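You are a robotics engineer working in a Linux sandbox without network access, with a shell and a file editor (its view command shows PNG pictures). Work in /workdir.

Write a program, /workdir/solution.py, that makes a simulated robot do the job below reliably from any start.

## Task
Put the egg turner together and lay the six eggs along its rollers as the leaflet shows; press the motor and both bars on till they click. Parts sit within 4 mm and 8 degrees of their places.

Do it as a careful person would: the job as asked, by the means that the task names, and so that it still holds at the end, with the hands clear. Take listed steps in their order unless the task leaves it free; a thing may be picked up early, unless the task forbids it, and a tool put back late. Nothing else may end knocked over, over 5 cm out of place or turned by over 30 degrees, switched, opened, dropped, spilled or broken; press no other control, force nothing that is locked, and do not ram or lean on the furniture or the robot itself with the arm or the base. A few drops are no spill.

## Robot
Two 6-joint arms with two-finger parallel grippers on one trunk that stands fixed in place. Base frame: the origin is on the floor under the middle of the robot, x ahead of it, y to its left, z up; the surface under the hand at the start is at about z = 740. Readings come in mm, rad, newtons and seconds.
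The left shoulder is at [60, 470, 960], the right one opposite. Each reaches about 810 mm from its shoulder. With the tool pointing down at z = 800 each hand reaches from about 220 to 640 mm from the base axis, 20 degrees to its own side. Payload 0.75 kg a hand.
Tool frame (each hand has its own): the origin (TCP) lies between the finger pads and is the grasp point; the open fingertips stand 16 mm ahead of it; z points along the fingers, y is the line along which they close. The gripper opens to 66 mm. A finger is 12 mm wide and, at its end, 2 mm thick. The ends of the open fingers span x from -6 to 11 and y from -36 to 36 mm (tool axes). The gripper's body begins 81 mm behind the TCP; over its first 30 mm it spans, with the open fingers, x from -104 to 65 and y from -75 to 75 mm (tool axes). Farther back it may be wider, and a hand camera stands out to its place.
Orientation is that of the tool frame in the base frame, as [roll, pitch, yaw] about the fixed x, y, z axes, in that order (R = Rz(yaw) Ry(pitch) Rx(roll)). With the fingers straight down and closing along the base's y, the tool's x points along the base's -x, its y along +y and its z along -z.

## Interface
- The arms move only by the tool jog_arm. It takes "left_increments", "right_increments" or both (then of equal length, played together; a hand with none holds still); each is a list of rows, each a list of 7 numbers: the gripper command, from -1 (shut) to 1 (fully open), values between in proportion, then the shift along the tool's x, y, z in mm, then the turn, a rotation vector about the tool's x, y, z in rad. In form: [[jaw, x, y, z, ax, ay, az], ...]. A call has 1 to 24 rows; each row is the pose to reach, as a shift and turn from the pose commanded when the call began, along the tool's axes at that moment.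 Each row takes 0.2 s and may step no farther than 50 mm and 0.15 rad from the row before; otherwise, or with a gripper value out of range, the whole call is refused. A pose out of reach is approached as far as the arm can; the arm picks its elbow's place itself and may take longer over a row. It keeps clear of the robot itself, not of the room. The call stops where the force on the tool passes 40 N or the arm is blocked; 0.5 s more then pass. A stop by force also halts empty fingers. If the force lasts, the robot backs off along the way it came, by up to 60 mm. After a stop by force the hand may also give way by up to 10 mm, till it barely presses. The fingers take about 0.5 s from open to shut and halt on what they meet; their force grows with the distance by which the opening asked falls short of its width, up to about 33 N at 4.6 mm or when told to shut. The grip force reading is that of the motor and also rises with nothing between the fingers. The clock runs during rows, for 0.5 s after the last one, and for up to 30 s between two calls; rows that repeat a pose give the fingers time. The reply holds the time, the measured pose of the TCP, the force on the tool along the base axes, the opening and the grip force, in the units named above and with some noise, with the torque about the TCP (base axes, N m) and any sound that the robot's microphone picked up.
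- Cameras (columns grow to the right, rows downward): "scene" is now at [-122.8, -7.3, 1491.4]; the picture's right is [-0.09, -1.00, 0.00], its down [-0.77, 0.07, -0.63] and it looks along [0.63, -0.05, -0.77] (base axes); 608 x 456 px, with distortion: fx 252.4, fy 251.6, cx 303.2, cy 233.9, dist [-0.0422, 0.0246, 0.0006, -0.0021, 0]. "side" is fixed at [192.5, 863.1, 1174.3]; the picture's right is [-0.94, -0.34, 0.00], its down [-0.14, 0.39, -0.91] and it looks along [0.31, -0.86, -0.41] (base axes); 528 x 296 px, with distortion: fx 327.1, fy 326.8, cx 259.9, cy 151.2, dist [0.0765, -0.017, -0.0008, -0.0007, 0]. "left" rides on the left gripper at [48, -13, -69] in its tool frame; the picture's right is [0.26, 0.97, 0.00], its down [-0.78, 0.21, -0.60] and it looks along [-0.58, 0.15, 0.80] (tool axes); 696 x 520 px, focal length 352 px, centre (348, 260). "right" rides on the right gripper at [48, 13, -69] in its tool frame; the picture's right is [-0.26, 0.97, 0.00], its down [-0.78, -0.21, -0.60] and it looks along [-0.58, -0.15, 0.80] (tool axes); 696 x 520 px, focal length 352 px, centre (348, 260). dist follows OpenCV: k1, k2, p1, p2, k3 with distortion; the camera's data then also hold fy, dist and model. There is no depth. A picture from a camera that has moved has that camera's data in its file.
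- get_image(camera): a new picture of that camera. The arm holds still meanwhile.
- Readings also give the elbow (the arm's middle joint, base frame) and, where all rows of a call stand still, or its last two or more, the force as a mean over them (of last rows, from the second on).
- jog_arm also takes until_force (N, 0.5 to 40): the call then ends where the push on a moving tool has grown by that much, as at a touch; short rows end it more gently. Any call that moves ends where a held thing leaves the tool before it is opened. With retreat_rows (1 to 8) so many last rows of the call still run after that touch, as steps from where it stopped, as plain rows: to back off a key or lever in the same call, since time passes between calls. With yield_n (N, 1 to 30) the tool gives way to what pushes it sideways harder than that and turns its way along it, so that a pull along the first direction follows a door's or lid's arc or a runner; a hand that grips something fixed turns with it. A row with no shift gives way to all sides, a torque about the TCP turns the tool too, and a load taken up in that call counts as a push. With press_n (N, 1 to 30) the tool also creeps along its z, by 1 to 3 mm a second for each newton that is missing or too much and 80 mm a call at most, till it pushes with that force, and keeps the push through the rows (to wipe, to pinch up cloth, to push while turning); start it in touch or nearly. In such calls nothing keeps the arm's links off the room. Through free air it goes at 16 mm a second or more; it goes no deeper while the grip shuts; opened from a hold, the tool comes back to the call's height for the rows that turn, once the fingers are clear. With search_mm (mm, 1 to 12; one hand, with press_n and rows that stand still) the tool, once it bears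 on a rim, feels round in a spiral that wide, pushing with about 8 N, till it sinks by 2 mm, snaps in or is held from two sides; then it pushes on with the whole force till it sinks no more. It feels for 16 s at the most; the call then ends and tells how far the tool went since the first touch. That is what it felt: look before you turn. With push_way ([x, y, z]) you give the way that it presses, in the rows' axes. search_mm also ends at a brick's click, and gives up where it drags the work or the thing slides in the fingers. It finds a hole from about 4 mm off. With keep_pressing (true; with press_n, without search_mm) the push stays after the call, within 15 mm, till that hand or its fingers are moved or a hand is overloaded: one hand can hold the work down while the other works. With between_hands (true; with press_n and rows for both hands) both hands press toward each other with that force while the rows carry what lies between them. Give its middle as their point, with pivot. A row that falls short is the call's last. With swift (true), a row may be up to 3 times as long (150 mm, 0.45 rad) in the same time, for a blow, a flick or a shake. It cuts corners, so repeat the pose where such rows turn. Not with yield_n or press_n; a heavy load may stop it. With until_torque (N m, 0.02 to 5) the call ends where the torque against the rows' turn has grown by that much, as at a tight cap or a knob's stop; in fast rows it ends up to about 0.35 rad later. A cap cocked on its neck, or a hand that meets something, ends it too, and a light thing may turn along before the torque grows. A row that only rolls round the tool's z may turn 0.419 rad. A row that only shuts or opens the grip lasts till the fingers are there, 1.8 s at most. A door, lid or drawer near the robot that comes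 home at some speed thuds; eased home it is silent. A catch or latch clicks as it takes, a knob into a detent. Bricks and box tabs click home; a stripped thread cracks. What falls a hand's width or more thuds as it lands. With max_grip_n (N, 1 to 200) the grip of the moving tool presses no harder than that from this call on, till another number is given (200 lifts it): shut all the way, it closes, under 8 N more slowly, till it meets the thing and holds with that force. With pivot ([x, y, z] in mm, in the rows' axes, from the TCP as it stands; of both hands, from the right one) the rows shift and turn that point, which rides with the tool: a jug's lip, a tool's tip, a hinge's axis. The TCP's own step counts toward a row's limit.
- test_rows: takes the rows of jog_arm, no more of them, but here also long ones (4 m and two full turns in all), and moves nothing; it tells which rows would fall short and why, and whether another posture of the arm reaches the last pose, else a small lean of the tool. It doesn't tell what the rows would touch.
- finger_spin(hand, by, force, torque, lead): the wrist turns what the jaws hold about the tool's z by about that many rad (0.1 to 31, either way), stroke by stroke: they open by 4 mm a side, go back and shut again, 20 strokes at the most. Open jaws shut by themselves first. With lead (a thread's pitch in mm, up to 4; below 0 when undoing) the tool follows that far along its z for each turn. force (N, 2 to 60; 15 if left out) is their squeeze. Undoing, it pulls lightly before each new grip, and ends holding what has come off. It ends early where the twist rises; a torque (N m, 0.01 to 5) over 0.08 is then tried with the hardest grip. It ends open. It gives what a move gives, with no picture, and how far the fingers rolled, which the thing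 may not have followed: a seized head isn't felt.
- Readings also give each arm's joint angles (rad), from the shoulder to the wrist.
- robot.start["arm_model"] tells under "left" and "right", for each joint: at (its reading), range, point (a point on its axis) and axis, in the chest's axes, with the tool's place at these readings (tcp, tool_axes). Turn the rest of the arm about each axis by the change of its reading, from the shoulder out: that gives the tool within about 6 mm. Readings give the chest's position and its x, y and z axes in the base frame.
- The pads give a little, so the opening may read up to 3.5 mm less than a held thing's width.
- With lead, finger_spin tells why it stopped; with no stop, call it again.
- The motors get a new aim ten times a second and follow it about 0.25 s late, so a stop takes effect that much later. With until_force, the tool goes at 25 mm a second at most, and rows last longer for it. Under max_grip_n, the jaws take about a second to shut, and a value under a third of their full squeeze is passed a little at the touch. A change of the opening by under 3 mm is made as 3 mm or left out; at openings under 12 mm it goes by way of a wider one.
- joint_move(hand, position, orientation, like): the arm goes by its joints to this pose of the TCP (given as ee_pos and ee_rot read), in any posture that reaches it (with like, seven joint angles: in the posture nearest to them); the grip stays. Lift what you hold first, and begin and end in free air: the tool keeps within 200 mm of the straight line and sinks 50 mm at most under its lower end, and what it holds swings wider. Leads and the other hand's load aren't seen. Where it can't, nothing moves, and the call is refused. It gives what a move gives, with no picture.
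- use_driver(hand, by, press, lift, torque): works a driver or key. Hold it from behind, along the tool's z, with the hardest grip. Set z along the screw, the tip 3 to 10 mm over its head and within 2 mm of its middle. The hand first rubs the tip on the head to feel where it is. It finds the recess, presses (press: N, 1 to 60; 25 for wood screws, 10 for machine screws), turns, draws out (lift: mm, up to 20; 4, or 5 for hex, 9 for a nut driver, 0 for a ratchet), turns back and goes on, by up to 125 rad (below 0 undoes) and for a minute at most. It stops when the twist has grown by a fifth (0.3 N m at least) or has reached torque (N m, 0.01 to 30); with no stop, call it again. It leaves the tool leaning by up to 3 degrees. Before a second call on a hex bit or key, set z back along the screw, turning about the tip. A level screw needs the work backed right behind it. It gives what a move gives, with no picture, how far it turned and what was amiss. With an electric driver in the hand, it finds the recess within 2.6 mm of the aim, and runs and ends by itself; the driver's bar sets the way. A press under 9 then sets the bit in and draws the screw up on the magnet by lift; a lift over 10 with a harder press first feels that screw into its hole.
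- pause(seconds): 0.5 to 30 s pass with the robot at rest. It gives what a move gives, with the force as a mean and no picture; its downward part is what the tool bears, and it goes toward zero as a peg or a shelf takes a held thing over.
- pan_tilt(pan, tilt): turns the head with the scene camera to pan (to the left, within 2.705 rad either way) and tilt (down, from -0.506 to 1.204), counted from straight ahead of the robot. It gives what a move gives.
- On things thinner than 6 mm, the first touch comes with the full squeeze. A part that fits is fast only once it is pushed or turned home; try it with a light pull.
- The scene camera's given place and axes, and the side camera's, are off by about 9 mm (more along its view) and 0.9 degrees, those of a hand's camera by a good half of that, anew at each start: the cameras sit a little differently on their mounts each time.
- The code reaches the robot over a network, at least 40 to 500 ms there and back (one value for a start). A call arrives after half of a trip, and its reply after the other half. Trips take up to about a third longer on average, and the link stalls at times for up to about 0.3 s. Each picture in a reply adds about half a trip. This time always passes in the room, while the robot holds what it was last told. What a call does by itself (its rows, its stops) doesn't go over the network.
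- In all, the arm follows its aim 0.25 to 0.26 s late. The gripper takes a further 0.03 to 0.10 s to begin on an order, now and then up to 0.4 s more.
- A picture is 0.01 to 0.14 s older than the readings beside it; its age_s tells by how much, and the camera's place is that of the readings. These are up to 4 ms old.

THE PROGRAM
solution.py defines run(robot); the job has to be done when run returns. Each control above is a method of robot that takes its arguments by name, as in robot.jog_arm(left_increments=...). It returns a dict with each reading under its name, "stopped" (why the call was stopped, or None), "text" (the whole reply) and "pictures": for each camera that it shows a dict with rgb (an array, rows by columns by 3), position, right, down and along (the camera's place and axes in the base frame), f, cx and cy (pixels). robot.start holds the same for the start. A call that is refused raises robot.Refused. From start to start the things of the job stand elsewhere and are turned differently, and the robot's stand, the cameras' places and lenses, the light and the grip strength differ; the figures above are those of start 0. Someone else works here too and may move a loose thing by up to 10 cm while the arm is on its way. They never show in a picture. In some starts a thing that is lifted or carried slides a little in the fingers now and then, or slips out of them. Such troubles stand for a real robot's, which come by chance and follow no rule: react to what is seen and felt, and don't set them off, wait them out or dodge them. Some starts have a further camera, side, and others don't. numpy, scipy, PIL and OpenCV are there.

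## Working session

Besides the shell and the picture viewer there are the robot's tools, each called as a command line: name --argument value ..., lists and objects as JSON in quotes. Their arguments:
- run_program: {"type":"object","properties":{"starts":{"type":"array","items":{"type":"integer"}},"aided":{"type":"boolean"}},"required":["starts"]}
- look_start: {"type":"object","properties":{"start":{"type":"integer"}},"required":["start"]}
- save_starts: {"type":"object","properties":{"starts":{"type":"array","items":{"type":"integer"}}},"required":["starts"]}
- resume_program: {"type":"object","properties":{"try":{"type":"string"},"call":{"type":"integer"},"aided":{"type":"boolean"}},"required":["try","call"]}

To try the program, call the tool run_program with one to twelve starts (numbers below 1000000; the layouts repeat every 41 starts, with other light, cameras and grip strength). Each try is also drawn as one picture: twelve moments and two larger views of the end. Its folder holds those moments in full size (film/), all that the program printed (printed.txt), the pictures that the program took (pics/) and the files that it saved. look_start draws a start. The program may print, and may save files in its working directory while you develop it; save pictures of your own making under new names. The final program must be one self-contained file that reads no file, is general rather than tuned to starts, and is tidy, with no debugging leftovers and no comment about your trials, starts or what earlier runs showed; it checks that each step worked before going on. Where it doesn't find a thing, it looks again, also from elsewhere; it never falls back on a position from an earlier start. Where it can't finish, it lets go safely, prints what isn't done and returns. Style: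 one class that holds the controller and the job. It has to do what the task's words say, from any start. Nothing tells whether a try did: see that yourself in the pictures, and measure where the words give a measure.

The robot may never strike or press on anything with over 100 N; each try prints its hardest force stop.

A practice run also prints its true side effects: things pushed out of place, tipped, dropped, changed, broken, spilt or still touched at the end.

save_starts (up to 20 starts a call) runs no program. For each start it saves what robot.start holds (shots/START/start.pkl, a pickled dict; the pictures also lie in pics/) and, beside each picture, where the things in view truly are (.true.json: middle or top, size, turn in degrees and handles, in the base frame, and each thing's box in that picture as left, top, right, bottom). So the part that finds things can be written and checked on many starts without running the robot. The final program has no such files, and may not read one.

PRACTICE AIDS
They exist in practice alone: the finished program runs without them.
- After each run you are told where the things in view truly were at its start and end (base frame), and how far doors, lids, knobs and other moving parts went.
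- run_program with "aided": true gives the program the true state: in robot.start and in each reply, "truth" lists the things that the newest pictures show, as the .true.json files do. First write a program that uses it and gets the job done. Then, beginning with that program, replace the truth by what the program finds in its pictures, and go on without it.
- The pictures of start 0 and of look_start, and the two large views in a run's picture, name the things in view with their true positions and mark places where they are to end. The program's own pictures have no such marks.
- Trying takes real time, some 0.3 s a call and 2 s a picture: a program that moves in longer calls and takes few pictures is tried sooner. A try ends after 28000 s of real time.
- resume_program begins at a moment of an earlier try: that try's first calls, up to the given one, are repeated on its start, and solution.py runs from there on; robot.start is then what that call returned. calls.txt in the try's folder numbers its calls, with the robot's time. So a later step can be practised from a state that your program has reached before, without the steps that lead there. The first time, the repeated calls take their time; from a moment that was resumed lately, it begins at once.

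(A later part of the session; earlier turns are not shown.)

View /workdir/v/scenes1.png

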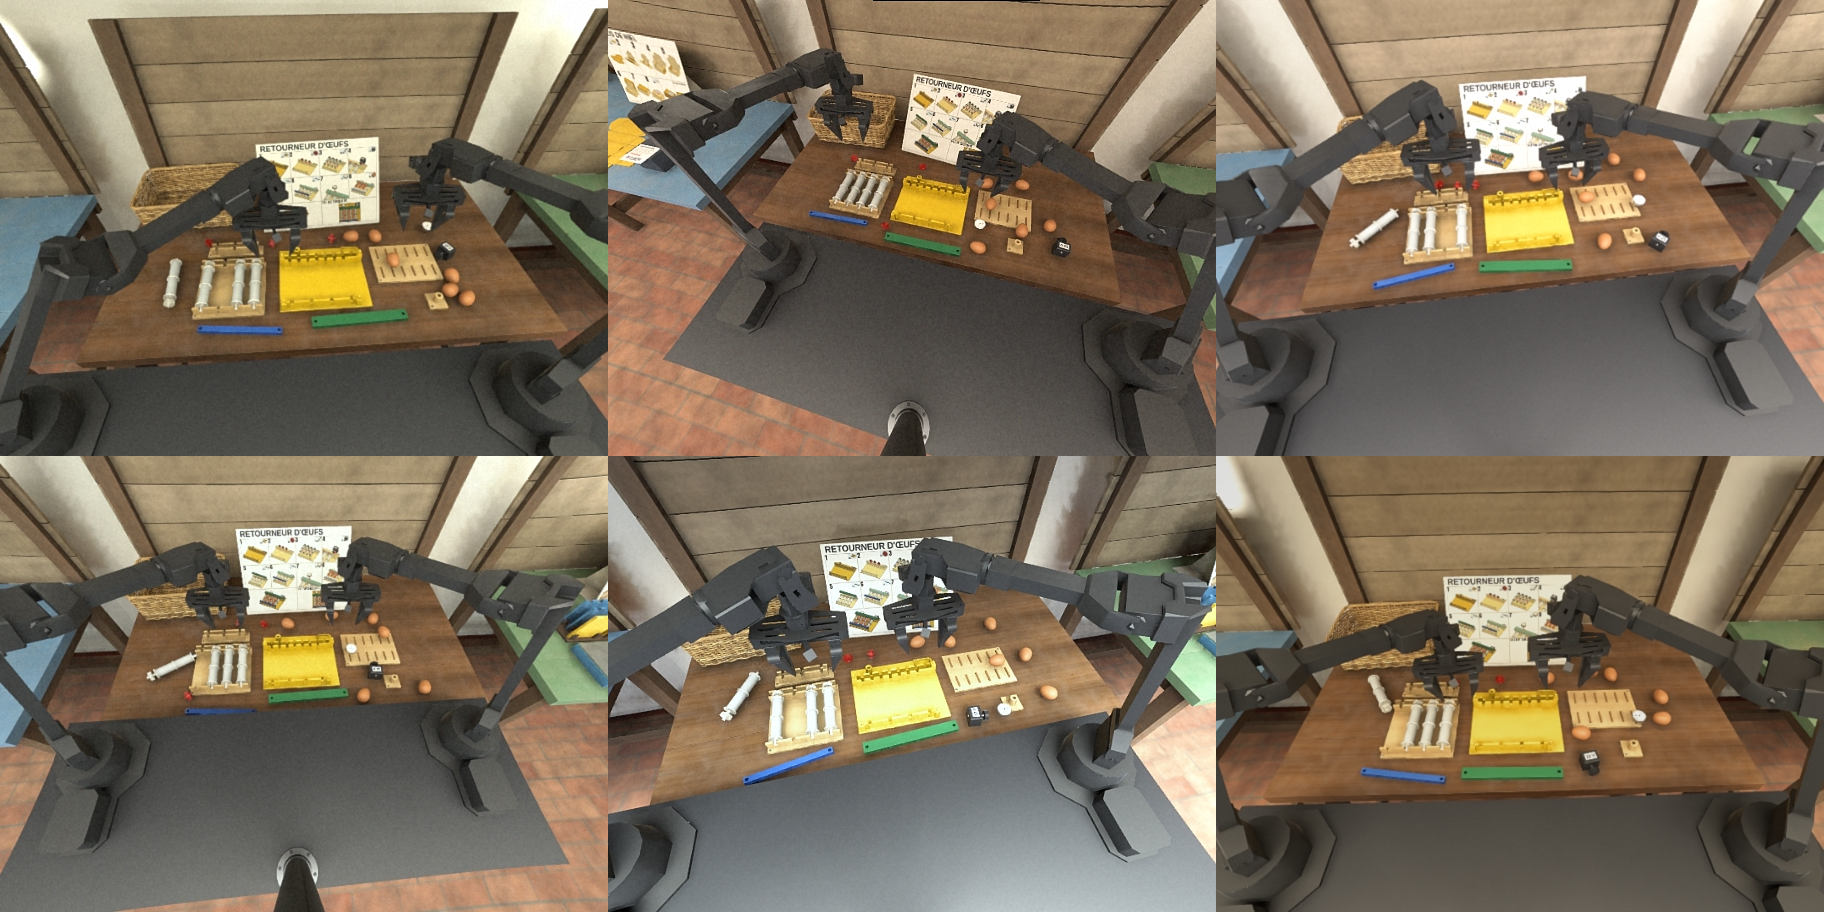

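```bash
cd /workdir; cat > solution.py <<'EOF'
import numpy as np, time, os
from scipy.spatial.transform import Rotation as Rot

CAM = {'left': (np.array([48,-13,-69.]), np.array([[0.26,0.97,0],[-0.78,0.21,-0.6],[-0.58,0.15,0.8]])),
       'right': (np.array([48,13,-69.]), np.array([[-0.26,0.97,0],[-0.78,-0.21,-0.6],[-0.58,-0.15,0.8]]))}
def R_of(pitch, yaw=0.0):
    R0 = np.diag([-1.,1,-1])
    return Rot.from_euler('z', yaw, degrees=True).as_matrix() @ Rot.from_euler('y', -pitch, degrees=True).as_matrix() @ R0
def run(robot):
    print(os.getcwd(), os.listdir('.'))
    def jm(hand, p, R):
        t=time.time()
        try:
            r = robot.joint_move(hand=hand, position=list(map(float,p)), orientation=list(map(float,Rot.from_matrix(R).as_euler('xyz'))))
            print(r['text']); print(list(r['pictures']), time.time()-t)
        except robot.Refused as e:
            print('refused', e)
    def pic(h):
        t=time.time()
        r = robot.get_image(camera=h); print(r.keys(), list(r['pictures']), time.time()-t); print(r['text'])
    t=time.time()
    r = robot.jog_arm(left_increments=[[1,0,0,0,0,0,0]]*2)
    print(r['text']); print(list(r['pictures']), time.time()-t)
    jm('left', [350,300,1000], R_of(0))
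    for p,pi in [((560,-45,960),55),((660,-150,960),60),((660,-45,960),60),((660,50,960),60),((640,50,880),60),((640,-45,880),60),((640,-150,880),60)]:
        jm('right', p, R_of(pi,0)); pic('right')
    for p,pi,ya in [((450,0,900),-20,0),((520,0,840),-20,0),((400,0,840),-20,0),((500,-70,810),0,0),((500,60,810),0,0)]:
        jm('right', p, R_of(pi,ya)); pic('right')
EOF
```

```text
(no output)
```

run_program --starts '[0]' --aided true

```text
start 0: the program ran to its end; ended at 15 s after 26 calls; force stops 0; side effects: none; picture: runs/003_start0/film.png
truly, at the start (base frame, mm): egg roller middle [443.0, 347.0, 768.0], turned -90.0 degrees; egg roller middle [443.0, 299.0, 768.0], turned -90.0 degrees; egg roller middle [443.0, 251.0, 768.0], turned -90.0 degrees; egg roller middle [443.0, 203.0, 768.0], turned -90.0 degrees; idler gear middle [647.0, 330.0, 753.0], turned 36.0 degrees; idler gear middle [549.0, 427.0, 753.0], turned 37.0 degrees; idler gear middle [603.0, 415.0, 753.0], turned -67.0 degrees; dial thermometer middle [387.0, -300.0, 758.0], turned 163.0 degrees; pullet egg middle [469.0, -204.0, 768.0], turned -90.0 degrees; pullet egg middle [634.0, -286.0, 760.0], turned 170.0 degrees; pullet egg middle [527.0, -336.0, 767.0], turned 108.0 degrees; pullet egg middle [689.0, -367.0, 760.0], turned 3.0 degrees; pullet egg middle [670.0, -171.0, 759.0], turned 152.0 degrees; pullet egg middle [533.0, -462.0, 760.0], turned -1.0 degrees; turner motor middle [337.0, -447.0, 761.0], turned 148.0 degrees; wide gear bar middle [306.0, 0.0, 747.0], turned -92.0 degrees
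truly, at the end (base frame, mm): egg roller middle [443.0, 347.0, 768.0], turned -90.0 degrees; egg roller middle [443.0, 299.0, 768.0], turned -90.0 degrees; egg roller middle [443.0, 251.0, 768.0], turned -90.0 degrees; egg roller middle [443.0, 203.0, 768.0], turned -90.0 degrees; idler gear middle [647.0, 330.0, 753.0], turned 36.0 degrees; idler gear middle [549.0, 427.0, 753.0], turned 37.0 degrees; idler gear middle [603.0, 415.0, 753.0], turned -67.0 degrees; dial thermometer middle [387.0, -300.0, 758.0], turned 163.0 degrees; pullet egg middle [469.0, -204.0, 768.0], turned -90.0 degrees; pullet egg middle [634.0, -286.0, 760.0], turned 170.0 degrees; pullet egg middle [527.0, -336.0, 767.0], turned 108.0 degrees; pullet egg middle [689.0, -367.0, 760.0], turned 3.0 degrees; pullet egg middle [670.0, -171.0, 759.0], turned 152.0 degrees; pullet egg middle [533.0, -462.0, 760.0], turned -1.0 degrees; turner motor middle [337.0, -447.0, 761.0], turned 148.0 degrees; wide gear bar middle [306.0, 0.0, 747.0], turned -92.0 degrees
 1039.0]
chest position: [0.1, -0.2, 959.8]
chest axes: [[1.0, 0.0, 0.0], [0.0, 1.0, 0.0], [0.0, 0.0, 1.0]]
head pan, tilt: [-0.087, 0.883]
[] 0.5855255126953125
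dict_keys(['stopped', 'text', 'taken', 'truth', 'pictures']) ['right'] 0.447706937789917
taken
t: 10.2
left_ee_pos: [349.8, 299.4, 989.6]
left_ee_rot: [3.124, -0.026, -3.138]
left_ft_force: [3.2, -3.2, 0.0]
left_ft_torque: [0.03, 0.07, 0.0]
left_grip_width: 66.1
left_grasp_force: 0.1
left_joint angles: [0.532, -0.026, 0.0, 1.841, -0.002, 1.36, 0.536]
left_elbow: [104.0, 444.1, 1260.9]
right_ee_pos: [635.8, -152.4, 846.5]
right_ee_rot: [-3.084, 1.006, -3.098]
right_ft_force: [6.9, 5.9, -2.5]
right_ft_torque: [0.0, 0.0, -0.13]
right_grip_width: 66.1
right_grasp_force: 0.0
right_joint angles: [0.668, 0.852, 0.0, 1.279, -1.374, 0.583, 1.717]
right_elbow: [268.1, -305.8, 1112.8]
chest position: [0.1, -0.2, 959.8]
chest axes: [[1.0, 0.0, 0.0], [0.0, 1.0, 0.0], [0.0, 0.0, 1.0]]
head pan, tilt: [-0.087, 0.883]
[] 0.671400785446167
dict_keys(['stopped', 'text', 'taken', 'truth', 'pictures']) ['right'] 0.4660985469818115
taken
refused it found no way there; nothing moved
dict_keys(['stopped', 'text', 'taken', 'truth', 'pictures']) ['right'] 0.4306454658508301
taken
refused it found no way there; nothing moved
dict_keys(['stopped', 'text', 'taken', 'truth', 'pictures']) ['right'] 0.42302441596984863
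taken
refused it found no way there; nothing moved
dict_keys(['stopped', 'text', 'taken', 'truth', 'pictures']) ['right'] 0.4198191165924072
taken
t: 13.9
left_ee_pos: [349.6, 299.6, 989.8]
left_ee_rot: [3.124, -0.026, -3.138]
left_ft_force: [2.4, -1.4, -0.4]
left_ft_torque: [0.01, 0.06, -0.01]
left_grip_width: 66.1
left_grasp_force: 0.0
left_joint angles: [0.532, -0.028, 0.0, 1.841, -0.002, 1.36, 0.536]
left_elbow: [103.9, 444.0, 1262.0]
right_ee_pos: [498.5, -73.8, 800.5]
right_ee_rot: [-3.126, -0.007, 3.136]
right_ft_force: [-8.5, -7.5, 0.1]
right_ft_torque: [0.07, -0.16, 0.01]
right_grip_width: 66.1
right_grasp_force: 0.0
right_joint angles: [0.737, 1.124, 0.0, 0.567, -0.005, 1.468, 0.742]
right_elbow: [278.9, -271.1, 1036.1]
chest position: [0.1, -0.2, 959.8]
chest axes: [[1.0, 0.0, 0.0], [0.0, 1.0, 0.0], [0.0, 0.0, 1.0]]
head pan, tilt: [-0.087, 0.883]
[] 0.9921965599060059
dict_keys(['stopped', 'text', 'taken', 'truth', 'pictures']) ['right'] 0.5041961669921875
taken
refused it found no way there; nothing moved
dict_keys(['stopped', 'text', 'taken', 'truth', 'pictures']) ['right'] 0.4562668800354004
taken
```

```bash
cd /workdir; ls -R runs/003_start0 | head -80; cat runs/003_start0/calls.txt; head -60 runs/003_start0/printed.txt; grep -n "refused\|right_ee" runs/003_start0/printed.txt
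```

```text
runs/003_start0:
calls.txt
film
film.png
pics
printed.txt
solution.py

runs/003_start0/film:
00_0s.png
01_0s.png
02_6s.png
03_6s.png
04_6s.png
05_6s.png
06_11s.png
07_11s.png
08_11s.png
09_11s.png
10_15s.png
11_15s.png

runs/003_start0/pics:
000_left.json
000_left.png
000_right.json
000_right.png
000_scene.json
000_scene.png
000_side.json
000_side.png
004_right.json
004_right.png
007_right.json
007_right.png
009_right.json
009_right.png
011_right.json
011_right.png
013_right.json
013_right.png
015_right.json
015_right.png
017_right.json
017_right.png
019_right.json
019_right.png
022_right.json
022_right.png
024_right.json
024_right.png
026_right.json
026_right.png
028_right.json
028_right.png
1 1.0 s jog_arm
2 2.3 s joint_move
3 4.2 s joint_move
4 4.4 s get_image
5 5.6 s joint_move
6 5.8 s get_image
7 6.2 s get_image
8 6.6 s get_image
9 7.0 s get_image
10 8.4 s joint_move
11 8.5 s get_image
12 10.2 s joint_move
13 10.3 s get_image
14 10.7 s get_image
15 11.1 s get_image
16 11.4 s get_image
17 13.9 s joint_move
18 14.1 s get_image
19 14.6 s get_image
/workdir/runs/003_start0 ['.link', 'solution.py', 'printed.txt', 'pics']
t: 1.0
left_ee_pos: [359.3, 214.6, 1049.3]
left_ee_rot: [3.133, -0.009, 3.14]
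left_ft_force: [-0.2, 0.0, 0.6]
left_mean force: [0.42, 0.15, 0.04]
left_ft_torque: [-0.06, 0.04, -0.06]
left_grip_width: 66.1
left_grasp_force: 0.2
left_joint angles: [0.707, 0.124, 0.0, 1.45, 0.0, 1.58, 0.705]
left_elbow: [133.1, 407.0, 1250.0]
right_ee_pos: [342.1, -89.2, 977.7]
right_ee_rot: [-3.13, -0.007, -3.14]
right_ft_force: [-2.3, -2.3, -0.9]
right_mean force: [-2.39, -2.71, -1.39]
right_ft_torque: [0.11, -0.1, 0.01]
right_grip_width: 66.1
right_grasp_force: 0.1
right_joint angles: [0.934, 0.428, 0.0, 1.248, 0.0, 1.482, 0.932]
right_elbow: [166.0, -327.0, 1207.9]
left joints allow a turn about the tool's z of: [3.665, -2.269]
chest position: [0.1, -0.2, 959.8]
chest axes: [[1.0, 0.0, 0.0], [0.0, 1.0, 0.0], [0.0, 0.0, 1.0]]
head pan, tilt: [-0.087, 0.883]
[] 0.4165318012237549
t: 2.3
left_ee_pos: [350.4, 298.2, 990.8]
left_ee_rot: [3.123, -0.028, -3.14]
left_ft_force: [5.1, -3.4, 1.3]
left_ft_torque: [0.05, 0.09, 0.0]
left_grip_width: 66.1
left_grasp_force: 0.0
left_joint angles: [0.536, -0.023, 0.0, 1.833, -0.002, 1.367, 0.538]
left_elbow: [105.0, 443.0, 1261.0]
right_ee_pos: [342.2, -89.1, 977.8]
right_ee_rot: [-3.131, -0.007, -3.14]
right_ft_force: [-2.1, -3.4, -2.0]
right_ft_torque: [0.09, -0.11, 0.03]
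right_grip_width: 66.1
right_grasp_force: 0.0
right_joint angles: [0.934, 0.428, 0.0, 1.246, 0.0, 1.482, 0.932]
right_elbow: [166.0, -327.0, 1207.9]
chest position: [0.1, -0.2, 959.8]
chest axes: [[1.0, 0.0, 0.0], [0.0, 1.0, 0.0], [0.0, 0.0, 1.0]]
head pan, tilt: [-0.087, 0.883]
[] 0.5352942943572998
t: 4.2
left_ee_pos: [350.2, 299.0, 989.6]
left_ee_rot: [3.122, -0.026, -3.138]
left_ft_force: [5.1, -1.9, 1.4]
left_ft_torque: [0.06, 0.07, 0.02]
left_grip_width: 66.1
left_grasp_force: 0.0
left_joint angles: [0.534, -0.024, 0.0, 1.838, -0.002, 1.361, 0.536]
left_elbow: [105.0, 443.0, 1261.0]
right_ee_pos: [555.4, -46.9, 948.7]
right_ee_rot: [-3.115, 0.936, -3.123]
right_ft_force: [-6.0, -6.2, -0.1]
right_ft_torque: [-0.06, 0.08, -0.12]
right_grip_width: 66.1
12:right_ee_pos: [342.1, -89.2, 977.7]
13:right_ee_rot: [-3.13, -0.007, -3.14]
35:right_ee_pos: [342.2, -89.1, 977.8]
36:right_ee_rot: [-3.131, -0.007, -3.14]
56:right_ee_pos: [555.4, -46.9, 948.7]
57:right_ee_rot: [-3.115, 0.936, -3.123]
79:right_ee_pos: [658.6, -150.1, 945.6]
80:right_ee_rot: [-3.128, 1.021, -3.14]
93:refused it found no way there; nothing moved
96:refused it found no way there; nothing moved
99:refused it found no way there; nothing moved
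111:right_ee_pos: [638.4, -48.1, 867.7]
112:right_ee_rot: [-3.107, 1.026, -3.11]
134:right_ee_pos: [635.8, -152.4, 846.5]
135:right_ee_rot: [-3.084, 1.006, -3.098]
148:refused it found no way there; nothing moved
151:refused it found no way there; nothing moved
154:refused it found no way there; nothing moved
166:right_ee_pos: [498.5, -73.8, 800.5]
167:right_ee_rot: [-3.126, -0.007, 3.136]
180:refused it found no way there; nothing moved
```

View /workdir/runs/003_start0/film.png

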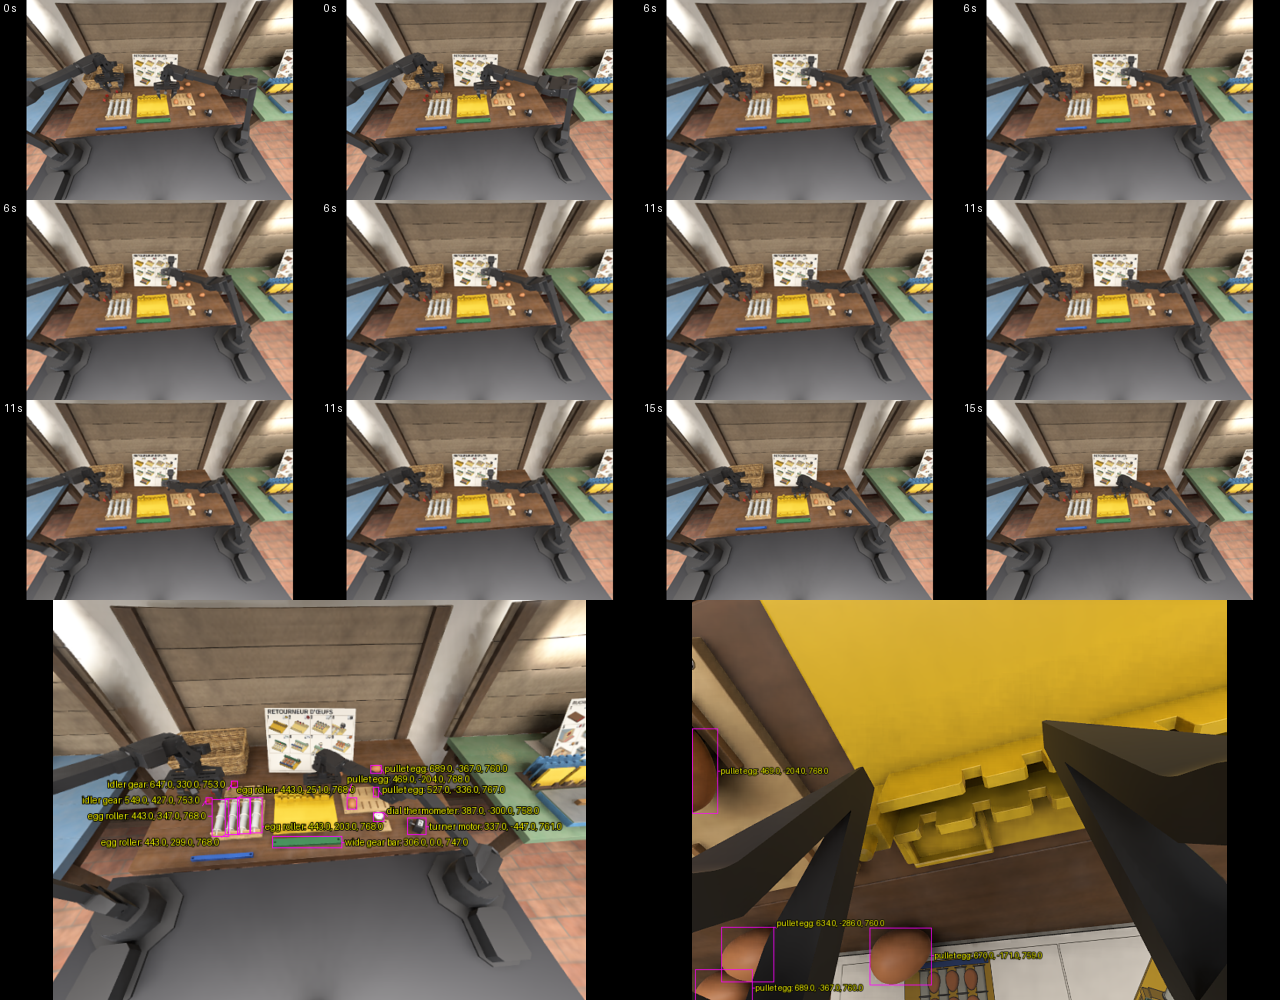

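```bash
cd /workdir; cat > mont.py <<'EOF'
import sys
from PIL import Image
def mont(files,out,cols=2,rot=False,scale=1.0):
    ims=[Image.open(f).convert('RGB') if isinstance(f,str) else Image.fromarray(f) for f in files]
    if rot: ims=[i.rotate(180) for i in ims]
    if scale!=1: ims=[i.resize((int(i.width*scale),int(i.height*scale)),Image.LANCZOS) for i in ims]
    w=max(i.width for i in ims);h=max(i.height for i in ims)
    rows=(len(ims)+cols-1)//cols
    W=Image.new('RGB',(w*cols,h*rows))
    for k,i in enumerate(ims): W.paste(i,((k%cols)*w,(k//cols)*h))
    W.save(out)
if __name__=='__main__':
    mont(sys.argv[5:],sys.argv[1],int(sys.argv[2]),sys.argv[3]=='1',float(sys.argv[4]))
EOF
P=runs/003_start0/pics; python3 mont.py v/a.png 2 1 1.3 $P/004_right.png $P/007_right.png $P/015_right.png $P/017_right.png
```

```text
(no output)
```

View /workdir/v/a.png

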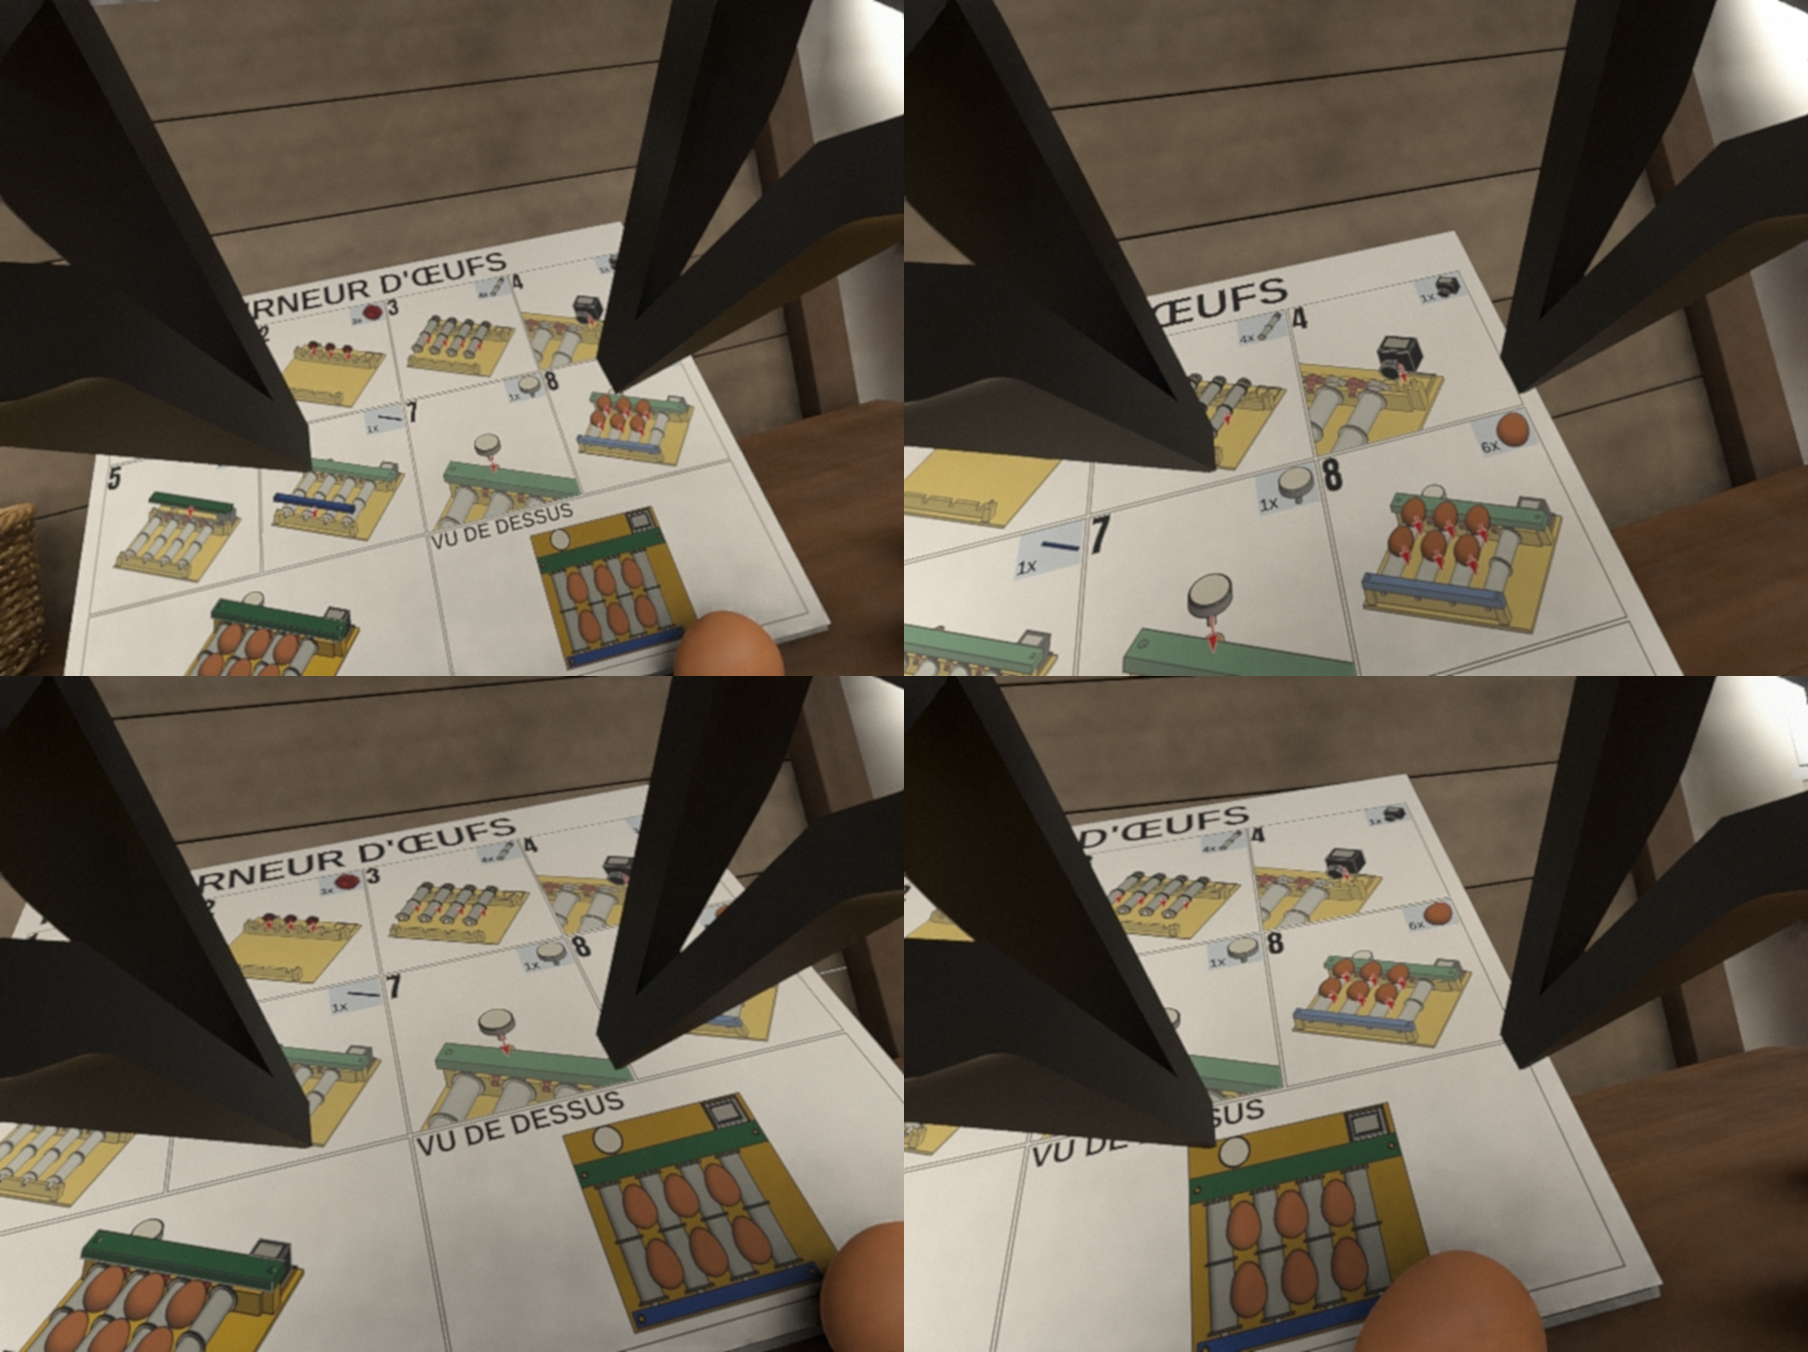

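```bash
cd /workdir; cat > truth.py <<'EOF'
import json,glob
def truth(i):
    seen={}
    for f in sorted(glob.glob(f'/workdir/shots/{i}/pics/*.true.json')):
        for t in json.load(open(f))['things']:
            seen[(t['name'],tuple(t['centre']))]=t
    return [t for k,t in sorted(seen.items())]
EOF
python3 -c "
from truth import *
import numpy as np, pickle
for i in range(40):
    T=truth(i)
    s=f'{i:2d} '
    ys=[t['centre'][1] for t in T if t['name']=='egg roller' and t['tilt']==8]
    s+=f'rack {ys} '
    for t in T:
        n=t['name']
        if n=='egg roller' and t['tilt']==8: continue
        if n=='pullet egg': continue
        s+=' %s(%d,%d,%d y%d t%d)'%({'egg roller':'R','idler gear':'g','dial thermometer':'T','turner motor':'M','wide gear bar':'W'}.get(n,n),*t['centre'],t['yaw'],t['tilt'])
    print(s)
for i in range(40):
    T=truth(i)
    print(i,' '.join('(%d,%d,%d y%d t%d)'%(*t['centre'],t['yaw'],t['tilt']) for t in T if t['name']=='pullet egg'))
"

```

```text
 0 rack [203.0, 251.0, 299.0, 347.0]  T(387,-300,758 y163 t0) g(549,427,753 y37 t0) g(603,415,753 y-67 t0) g(647,330,753 y36 t0) M(337,-447,761 y148 t0) W(306,0,747 y-92 t0)
 1 rack [52.0, 101.0, 148.0, 197.0]  T(384,-377,758 y-51 t0) g(344,256,753 y14 t0) g(394,276,753 y40 t0) g(655,84,753 y-90 t0) M(413,-610,761 y-73 t0) W(308,-176,747 y-86 t0)
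 2 rack [202.0, 251.0, 298.0]  T(485,-336,766 y165 t0) R(488,473,758 y62 t0) g(580,412,752 y75 t57) g(622,167,753 y-127 t0) g(624,87,753 y-116 t0) M(332,-231,761 y42 t0) W(294,11,747 y-91 t0)
 3 rack [102.0, 151.0, 198.0, 247.0]  T(394,-271,758 y0 t0) g(471,338,753 y-160 t0) g(591,59,752 y-14 t49) g(653,287,753 y-168 t0) M(691,-390,761 y8 t0) W(291,-126,747 y-95 t0)
 4 rack [103.0, 151.0, 199.0]  T(293,-450,758 y57 t0) R(444,371,758 y5 t0) g(583,316,753 y-179 t0) g(624,-19,753 y44 t0) g(647,141,753 y17 t0) M(410,-279,762 y86 t2) W(288,-103,747 y-89 t0)
 5 rack [202.0, 251.0, 298.0, 347.0]  T(505,-328,766 y-137 t0) g(598,417,753 y5 t0) g(635,189,753 y-67 t0) g(646,356,753 y-168 t0) M(311,-251,761 y18 t0) W(278,11,747 y-87 t0)
 6 rack [102.0, 151.0, 247.0]  T(638,-488,758 y-140 t0) R(468,353,758 y95 t0) g(612,55,753 y-177 t0) g(622,-148,753 y166 t0) g(629,269,753 y58 t0) M(525,-504,761 y-154 t0) W(313,-187,747 y91 t0)
 7 rack [302.0, 351.0, 398.0, 447.0]  T(394,-87,758 y14 t0) g(315,237,752 y149 t97) g(620,484,752 y103 t112) g(644,181,753 y-65 t0) M(385,-368,761 y83 t0) W(278,91,747 y-89 t0)
 8 rack [102.0, 198.0, 247.0]  T(466,-468,766 y167 t0) R(482,375,758 y45 t0) g(631,55,753 y-16 t0) g(633,117,753 y-6 t0) g(651,182,753 y-52 t0) M(321,-490,761 y43 t0) W(290,-75,747 y-96 t0)
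 9 rack [152.0, 201.0, 248.0]  T(427,-236,771 y-41 t0) R(410,398,758 y30 t11) g(288,329,753 y37 t0) g(596,78,753 y-122 t0) g(612,178,752 y-121 t97) M(347,-312,761 y83 t0) W(264,-69,747 y-89 t0)
10 rack [102.0, 151.0, 247.0]  T(273,-375,758 y12 t0) R(500,358,758 y63 t0) g(581,34,753 y-84 t0) g(585,-43,753 y169 t0) g(603,240,753 y110 t0) M(277,-301,761 y-7 t0) W(260,-106,747 y-87 t0)
11 rack [203.0, 251.0, 299.0]  T(441,-356,766 y179 t0) R(580,437,758 y121 t0) g(624,198,753 y-117 t0) g(632,51,753 y-87 t0) g(706,278,753 y101 t56) M(302,-194,761 y-79 t0) W(288,13,747 y-91 t0)
12 rack [202.0, 251.0, 298.0]  T(460,-243,766 y114 t0) R(568,436,758 y84 t0) g(333,372,753 y108 t0) g(429,398,753 y160 t0) g(611,170,753 y-11 t0) M(315,-183,761 y-85 t0) W(298,10,747 y-100 t0)
13 rack [102.0, 198.0, 247.0]  T(406,-438,758 y88 t0) R(534,349,758 y-82 t0) g(376,150,761 y-168 t0) g(399,296,753 y-97 t0) g(640,119,753 y64 t0) M(424,-517,761 y-156 t0) W(293,-94,747 y-93 t0)
14 rack [203.0, 251.0, 299.0]  T(371,-403,758 y14 t180) R(424,483,758 y136 t155) g(572,379,753 y85 t0) g(646,241,753 y-164 t0) g(652,366,753 y-126 t0) M(304,-184,761 y-46 t0) W(300,9,747 y-97 t0)
15 rack [102.0, 151.0, 198.0]  T(346,-472,760 y-176 t90) R(512,326,762 y-22 t4) g(422,324,753 y95 t0) g(617,-112,753 y93 t0) g(696,221,752 y17 t49) M(305,-326,761 y-5 t0) W(279,-102,747 y-87 t0)
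16 rack [102.0, 151.0, 198.0]  T(303,-401,758 y-39 t0) R(459,320,762 y-157 t12) g(323,237,752 y-39 t123) g(562,307,753 y149 t0) g(653,224,753 y108 t0) M(362,-292,761 y-179 t0) W(299,-92,747 y-92 t0)
17 rack [202.0, 251.0, 298.0]  T(384,-275,758 y121 t0) R(532,455,758 y140 t0) g(626,299,753 y-29 t0) g(634,167,753 y11 t0) g(641,-94,753 y122 t0) M(364,-424,761 y-136 t0) W(274,-37,747 y-91 t0)
18 rack [102.0, 198.0, 247.0]  T(559,-393,766 y-172 t0) R(629,324,758 y-177 t0) g(304,218,753 y107 t0) g(331,125,752 y-39 t119) g(531,328,753 y-131 t0) M(319,-505,761 y-8 t0) W(298,-88,747 y-84 t0)
19 rack [201.0, 248.0]  T(499,-488,758 y-117 t0) R(435,376,758 y114 t0) R(600,42,758 y166 t0) g(368,145,761 y61 t0) g(591,257,753 y127 t0) g(608,187,753 y89 t0) M(301,-253,761 y-133 t0) W(257,-50,747 y-84 t0)
20 rack [202.0, 251.0, 298.0]  T(501,-304,766 y-106 t0) R(413,452,758 y-91 t0) g(633,268,753 y77 t0) g(641,114,753 y40 t0) g(641,350,753 y-88 t0) M(355,-182,761 y-89 t0) W(303,15,747 y-98 t0)
21 rack [202.0, 251.0, 298.0]  T(488,-278,766 y90 t0) R(435,445,762 y-8 t4) g(368,393,753 y135 t0) g(570,152,753 y-178 t0) g(583,-67,753 y-105 t0) M(291,-223,761 y63 t0) W(247,-29,747 y-99 t0)
22 rack [102.0, 151.0, 198.0]  T(307,-480,758 y-82 t0) R(402,333,758 y120 t0) g(581,-23,753 y-29 t0) g(588,271,753 y70 t0) g(592,47,753 y141 t0) M(575,-177,761 y89 t0) W(239,-125,747 y-97 t0)
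23 rack [151.0, 198.0, 247.0]  T(432,-305,766 y16 t0) R(547,370,758 y122 t0) g(327,104,753 y-98 t0) g(613,-72,753 y93 t0) g(646,191,753 y-129 t0) M(298,-283,761 y82 t0) W(293,-106,747 y-87 t0)
24 rack [103.0, 151.0, 199.0]  T(429,-520,758 y-3 t0) R(400,384,758 y-85 t0) g(605,308,753 y1 t0) g(615,51,753 y171 t0) g(623,4,753 y78 t0) M(356,-323,761 y-165 t0) W(284,-96,747 y-90 t0)
25 rack [102.0, 151.0, 198.0]  T(397,-410,758 y-170 t0) R(408,347,758 y53 t0) g(535,343,753 y27 t0) g(618,72,753 y-119 t0) g(631,-106,753 y-16 t0) M(400,-549,761 y146 t0) W(280,-106,747 y-92 t0)
26 rack [151.0, 247.0]  T(442,-544,758 y-44 t0) R(431,379,758 y115 t0) R(436,55,758 y-90 t64) g(487,199,761 y-89 t0) g(628,310,753 y-169 t0) g(637,-188,753 y61 t0) M(301,-503,761 y29 t0) W(299,-122,747 y-90 t0)
27 rack [202.0, 251.0, 298.0, 347.0]  T(490,-437,758 y6 t0) g(473,417,753 y138 t0) g(555,422,753 y-78 t0) g(638,219,753 y-95 t0) M(348,-214,761 y-120 t0) W(293,18,747 y-97 t0)
28 rack [202.0, 251.0, 298.0]  T(591,-336,758 y178 t0) R(464,470,758 y-39 t0) g(279,403,753 y-115 t0) g(330,408,753 y-49 t0) g(585,134,753 y162 t0) M(460,-457,761 y25 t0) W(230,3,747 y-92 t0)
29 rack [203.0, 251.0, 299.0]  T(314,-194,758 y-6 t0) R(471,403,758 y75 t0) g(332,310,753 y-115 t79) g(627,313,753 y15 t0) g(630,379,753 y154 t0) M(390,-178,761 y123 t0) W(307,18,747 y-85 t0)
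30 rack [202.0, 251.0, 298.0]  T(402,-350,758 y93 t0) R(406,473,758 y99 t86) g(327,303,752 y119 t123) g(639,95,753 y-30 t0) g(665,301,753 y22 t169) M(620,-311,761 y-159 t0) W(288,-61,747 y-87 t0)
31 rack [152.0, 201.0, 248.0]  T(658,-348,758 y27 t0) R(421,365,763 y142 t4) g(545,389,753 y132 t0) g(632,222,753 y141 t0) g(635,335,753 y63 t0) M(335,-266,761 y-166 t0) W(281,-62,747 y-86 t0)
32 rack [102.0, 198.0, 247.0]  T(419,-376,758 y-135 t0) R(635,167,758 y-177 t0) g(462,329,753 y-141 t0) g(513,345,753 y-96 t0) g(634,310,753 y120 t0) M(294,-312,761 y31 t0) W(296,-116,747 y-95 t0)
33 rack [252.0, 301.0, 348.0, 397.0]  T(289,-364,758 y-102 t0) g(358,449,752 y-180 t131) g(527,453,753 y57 t0) g(583,190,753 y-136 t0) M(580,-119,761 y149 t0) W(250,24,747 y83 t0)
34 rack [152.0, 201.0, 248.0, 297.0]  T(332,-446,758 y151 t0) g(623,368,753 y129 t11) g(630,118,753 y-5 t0) g(634,14,753 y125 t0) M(303,-240,761 y157 t0) W(312,-38,747 y-88 t0)
35 rack [151.0, 198.0, 247.0]  T(592,-411,758 y-95 t0) R(523,389,758 y-70 t0) g(372,336,753 y4 t0) g(424,45,752 y-116 t131) g(563,-27,753 y108 t0) M(251,-314,761 y36 t0) W(260,-122,747 y-86 t0)
36 rack [253.0, 301.0, 349.0]  T(633,-271,758 y-106 t0) R(519,504,758 y27 t56) g(417,457,753 y-130 t0) g(627,317,753 y132 t0) g(651,148,753 y38 t0) M(368,-188,761 y-98 t0) W(283,63,747 y-91 t0)
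37 rack [103.0, 151.0, 199.0, 247.0]  T(519,-350,766 y-142 t0) g(322,233,752 y-124 t83) g(620,278,753 y109 t0) g(650,232,753 y89 t0) M(305,-297,761 y65 t0) W(275,-94,747 y-89 t0)
38 rack [203.0, 251.0, 347.0]  T(339,-284,758 y123 t0) R(468,431,758 y-98 t0) g(621,-19,753 y-62 t0) g(626,163,753 y-71 t0) g(641,417,753 y100 t0) M(318,-186,761 y-120 t0) W(307,-2,747 y-86 t0)
39 rack [102.0, 151.0, 198.0]  T(327,-530,758 y-31 t0) R(470,351,758 y-117 t0) g(344,334,753 y110 t0) g(581,179,753 y-127 t0) g(583,4,753 y35 t0) M(511,-553,761 y-25 t0) W(243,-214,747 y-88 t0)
0 (469,-204,768 y-90 t0) (527,-336,767 y108 t16) (533,-462,760 y-1 t0) (634,-286,760 y170 t0) (670,-171,759 y152 t112) (689,-367,760 y3 t0)
1 (290,-391,760 y-75 t0) (327,-556,760 y-61 t0) (578,-342,768 y-173 t0) (613,-432,759 y-10 t112) (633,-118,760 y64 t0) (645,-343,760 y176 t0)
2 (375,-399,760 y82 t0) (463,-402,760 y98 t0) (482,-483,760 y156 t0) (497,-207,767 y-140 t26) (652,-112,760 y155 t0) (694,-351,760 y76 t0)
3 (414,-427,760 y-162 t0) (432,-527,760 y52 t0) (468,-304,768 y-90 t0) (638,-480,760 y139 t0) (652,-189,760 y23 t0) (665,-281,760 y105 t0)
4 (316,-357,760 y28 t0) (475,-550,760 y-81 t0) (547,-370,768 y-90 t0) (635,-272,760 y148 t0) (637,-192,760 y76 t0) (769,-382,760 y-14 t0)
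5 (297,-401,760 y84 t0) (356,-252,759 y165 t119) (383,-447,760 y49 t0) (506,-249,768 y118 t0) (596,-407,760 y139 t0) (632,-211,759 y156 t166)
6 (350,-506,760 y-140 t0) (382,-470,759 y33 t154) (430,-494,760 y92 t0) (498,-327,768 y91 t3) (618,-297,760 y-80 t0) (621,-214,760 y1 t0)
7 (308,-94,760 y-12 t0) (416,-236,761 y-90 t13) (466,-334,759 y70 t154) (498,-116,768 y86 t7) (608,-91,760 y39 t0) (639,-231,760 y167 t0)
8 (337,-319,760 y65 t0) (513,-309,768 y179 t0) (601,-526,760 y-104 t0) (628,-300,760 y158 t0) (640,-159,760 y168 t0) (695,-460,760 y-77 t0)
9 (250,-254,760 y-121 t0) (268,-473,760 y-107 t0) (517,-385,768 y-69 t14) (588,-17,760 y147 t0) (599,-364,760 y-119 t0) (623,-196,760 y-171 t0)
10 (310,-538,760 y-53 t0) (457,-430,768 y0 t0) (467,-537,760 y61 t0) (582,-308,760 y-74 t0) (600,-202,760 y22 t0) (633,-480,760 y86 t0)
11 (404,-185,760 y-12 t0) (448,-433,760 y-4 t0) (533,-458,760 y-80 t0) (628,-104,760 y-5 t0) (638,-322,760 y100 t0) (658,-257,759 y14 t68)
12 (354,-435,760 y-34 t0) (542,-444,760 y-41 t0) (595,-306,759 y-83 t97) (611,-196,760 y163 t0) (617,-347,759 y-11 t112) (635,-95,760 y-64 t0)
13 (305,-306,760 y-174 t0) (410,-280,759 y86 t14) (502,-340,768 y-170 t0) (647,-294,759 y-167 t133) (648,-168,760 y120 t0) (661,-248,759 y-3 t90)
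14 (383,-449,759 y87 t47) (485,-450,760 y146 t0) (645,-211,760 y164 t0) (646,-95,760 y35 t0) (662,-323,759 y112 t14) (696,-379,760 y17 t0)
15 (366,-544,760 y119 t0) (391,-303,759 y114 t154) (462,-436,767 y95 t14) (514,-529,760 y-112 t0) (602,-354,759 y135 t68) (627,-207,760 y-88 t0)
16 (314,-480,760 y64 t0) (457,-552,760 y-137 t0) (468,-304,768 y-90 t0) (545,-559,760 y15 t0) (630,-256,759 y-141 t166) (664,-381,760 y179 t0)
17 (365,-197,760 y-80 t0) (457,-445,760 y-8 t0) (498,-335,767 y173 t47) (529,-448,760 y3 t0) (652,-225,760 y-179 t0) (685,-404,760 y-114 t0)
18 (336,-281,760 y87 t0) (418,-274,762 y-93 t28) (420,-535,760 y71 t0) (567,-548,760 y13 t0) (632,-241,760 y-94 t0) (638,-395,760 y-179 t0)
19 (354,-377,760 y-177 t0) (358,-250,759 y29 t68) (361,-450,760 y-119 t0) (467,-358,769 y-143 t10) (572,-346,760 y21 t0) (602,-230,760 y74 t0)
20 (312,-405,760 y-146 t0) (403,-263,760 y12 t0) (438,-150,759 y-54 t68) (602,-440,760 y33 t0) (640,-101,760 y11 t0) (672,-285,760 y89 t0)
21 (291,-455,760 y32 t0) (335,-208,759 y12 t133) (495,-438,760 y-179 t0) (496,-336,768 y-90 t0) (569,-385,760 y167 t0) (586,-169,760 y80 t0)
22 (389,-400,768 y60 t1) (429,-490,760 y-177 t28) (475,-303,767 y-87 t25) (549,-536,760 y-49 t0) (585,-376,760 y134 t0) (594,-275,760 y2 t0)
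23 (350,-364,760 y-44 t0) (403,-537,760 y-54 t0) (595,-395,760 y113 t7) (632,-157,760 y109 t0) (670,-269,759 y86 t90) (693,-394,760 y39 t0)
24 (290,-296,760 y-7 t0) (299,-423,759 y67 t68) (319,-545,760 y-18 t0) (433,-291,768 y-30 t0) (501,-411,768 y144 t0) (575,-298,768 y9 t0)
25 (339,-300,760 y-170 t0) (468,-370,768 y-90 t0) (637,-537,760 y99 t0) (646,-185,760 y168 t0) (668,-387,760 y-102 t0) (721,-326,759 y-22 t68)
26 (320,-333,760 y-73 t0) (393,-302,760 y-169 t0) (468,-436,768 y-90 t0) (600,-540,760 y77 t0) (627,-450,760 y107 t0) (706,-395,760 y156 t0)
27 (309,-426,760 y-34 t0) (414,-148,759 y-52 t109) (433,-271,768 y106 t0) (546,-204,768 y-90 t0) (627,-178,760 y-160 t0) (677,-303,760 y-64 t0)
28 (284,-198,759 y27 t14) (298,-415,760 y-107 t0) (323,-236,759 y-28 t166) (437,-388,759 y99 t49) (572,-41,760 y-92 t0) (574,-258,760 y-155 t0)
29 (384,-437,760 y-75 t0) (443,-269,767 y68 t14) (467,-401,760 y-7 t0) (629,-241,760 y-66 t0) (634,-18,760 y16 t0) (648,-429,760 y133 t0)
30 (298,-258,760 y-151 t0) (368,-438,760 y-121 t0) (376,-181,760 y65 t0) (500,-244,767 y26 t26) (531,-450,760 y106 t0) (644,-202,760 y95 t0)
31 (397,-355,759 y82 t88) (441,-256,767 y121 t14) (546,-254,768 y-90 t0) (621,-486,760 y-143 t0) (648,-252,760 y-101 t0) (648,-132,760 y131 t0)
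32 (326,-255,759 y-53 t47) (501,-365,767 y145 t26) (539,-566,760 y-59 t0) (630,-435,760 y-103 t0) (645,-219,760 y37 t0) (651,-100,760 y-94 t0)
33 (310,-169,760 y144 t0) (356,-259,760 y44 t0) (367,-395,760 y157 t0) (490,-384,760 y18 t0) (577,24,760 y-154 t0) (636,-296,760 y-142 t0)
34 (433,-397,768 y169 t0) (456,-509,760 y-75 t0) (535,-521,760 y96 t0) (620,-294,760 y175 t0) (641,-130,760 y-116 t0) (706,-355,760 y-149 t0)
35 (255,-504,760 y179 t0) (344,-497,760 y-1 t0) (349,-285,760 y-64 t0) (504,-303,767 y76 t26) (591,-319,760 y42 t0) (593,-141,760 y-92 t0)
36 (306,-369,760 y-141 t0) (462,-409,760 y-171 t0) (514,-154,767 y66 t14) (631,-361,760 y-131 t0) (632,-97,760 y-84 t0) (654,-168,760 y158 t0)
37 (383,-540,760 y-129 t0) (400,-337,759 y93 t90) (435,-369,768 y11 t0) (553,-547,760 y-61 t0) (628,-187,760 y158 t0) (642,-278,760 y-55 t0)
38 (360,-406,760 y-62 t0) (414,-165,759 y132 t34) (438,-456,760 y-24 t0) (629,-90,760 y-95 t0) (641,-201,760 y20 t0) (667,-316,760 y-41 t0)
39 (314,-297,760 y-138 t0) (434,-514,760 y-87 t0) (458,-430,768 y-154 t0) (580,-308,760 y-2 t0) (580,-228,760 y-77 t0) (694,-391,760 y-7 t0)
```

```bash
cd /workdir; cat > ortho.py <<'EOF'
import numpy as np, cv2, pickle
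def project(p,P):
    P=np.asarray(P,float)-p['position']
    x=P@p['right'];y=P@p['down'];z=P@p['along']
    x=x/z;y=y/z
    if 'dist' in p:
        k1,k2,p1,p2,k3=p['dist']; r2=x*x+y*y; f=1+k1*r2+k2*r2*r2+k3*r2**3
        x,y=x*f+2*p1*x*y+p2*(r2+2*x*x), y*f+p1*(r2+2*y*y)+2*p2*x*y
    return np.stack([p['cx']+p['f']*x,p['cy']+p.get('fy',p['f'])*y],-1)
def ortho(p,z=745,x0=200,x1=850,y0=-750,y1=750,s=0.6):
    xs=np.arange(x1,x0,-1/s);ys=np.arange(y1,y0,-1/s)
    X,Y=np.meshgrid(xs,ys,indexing='ij')
    uv=project(p,np.stack([X,Y,np.full_like(X,z)],-1)).astype(np.float32)
    return cv2.remap(p['rgb'],uv[...,0],uv[...,1],cv2.INTER_CUBIC)
EOF
python3 -c "
from ortho import *; from mont import mont
for k in range(5):
    ims=[]
    for i in range(8*k,8*k+8):
        d=pickle.load(open(f'shots/{i}/start.pkl','rb'))
        im=ortho(d['pictures']['scene']); cv2.putText(im,str(i),(5,25),0,1,(255,255,0),2); ims.append(im)
    mont(ims,f'v/o{k}.png',2)
"

```

```text
(no output)
```

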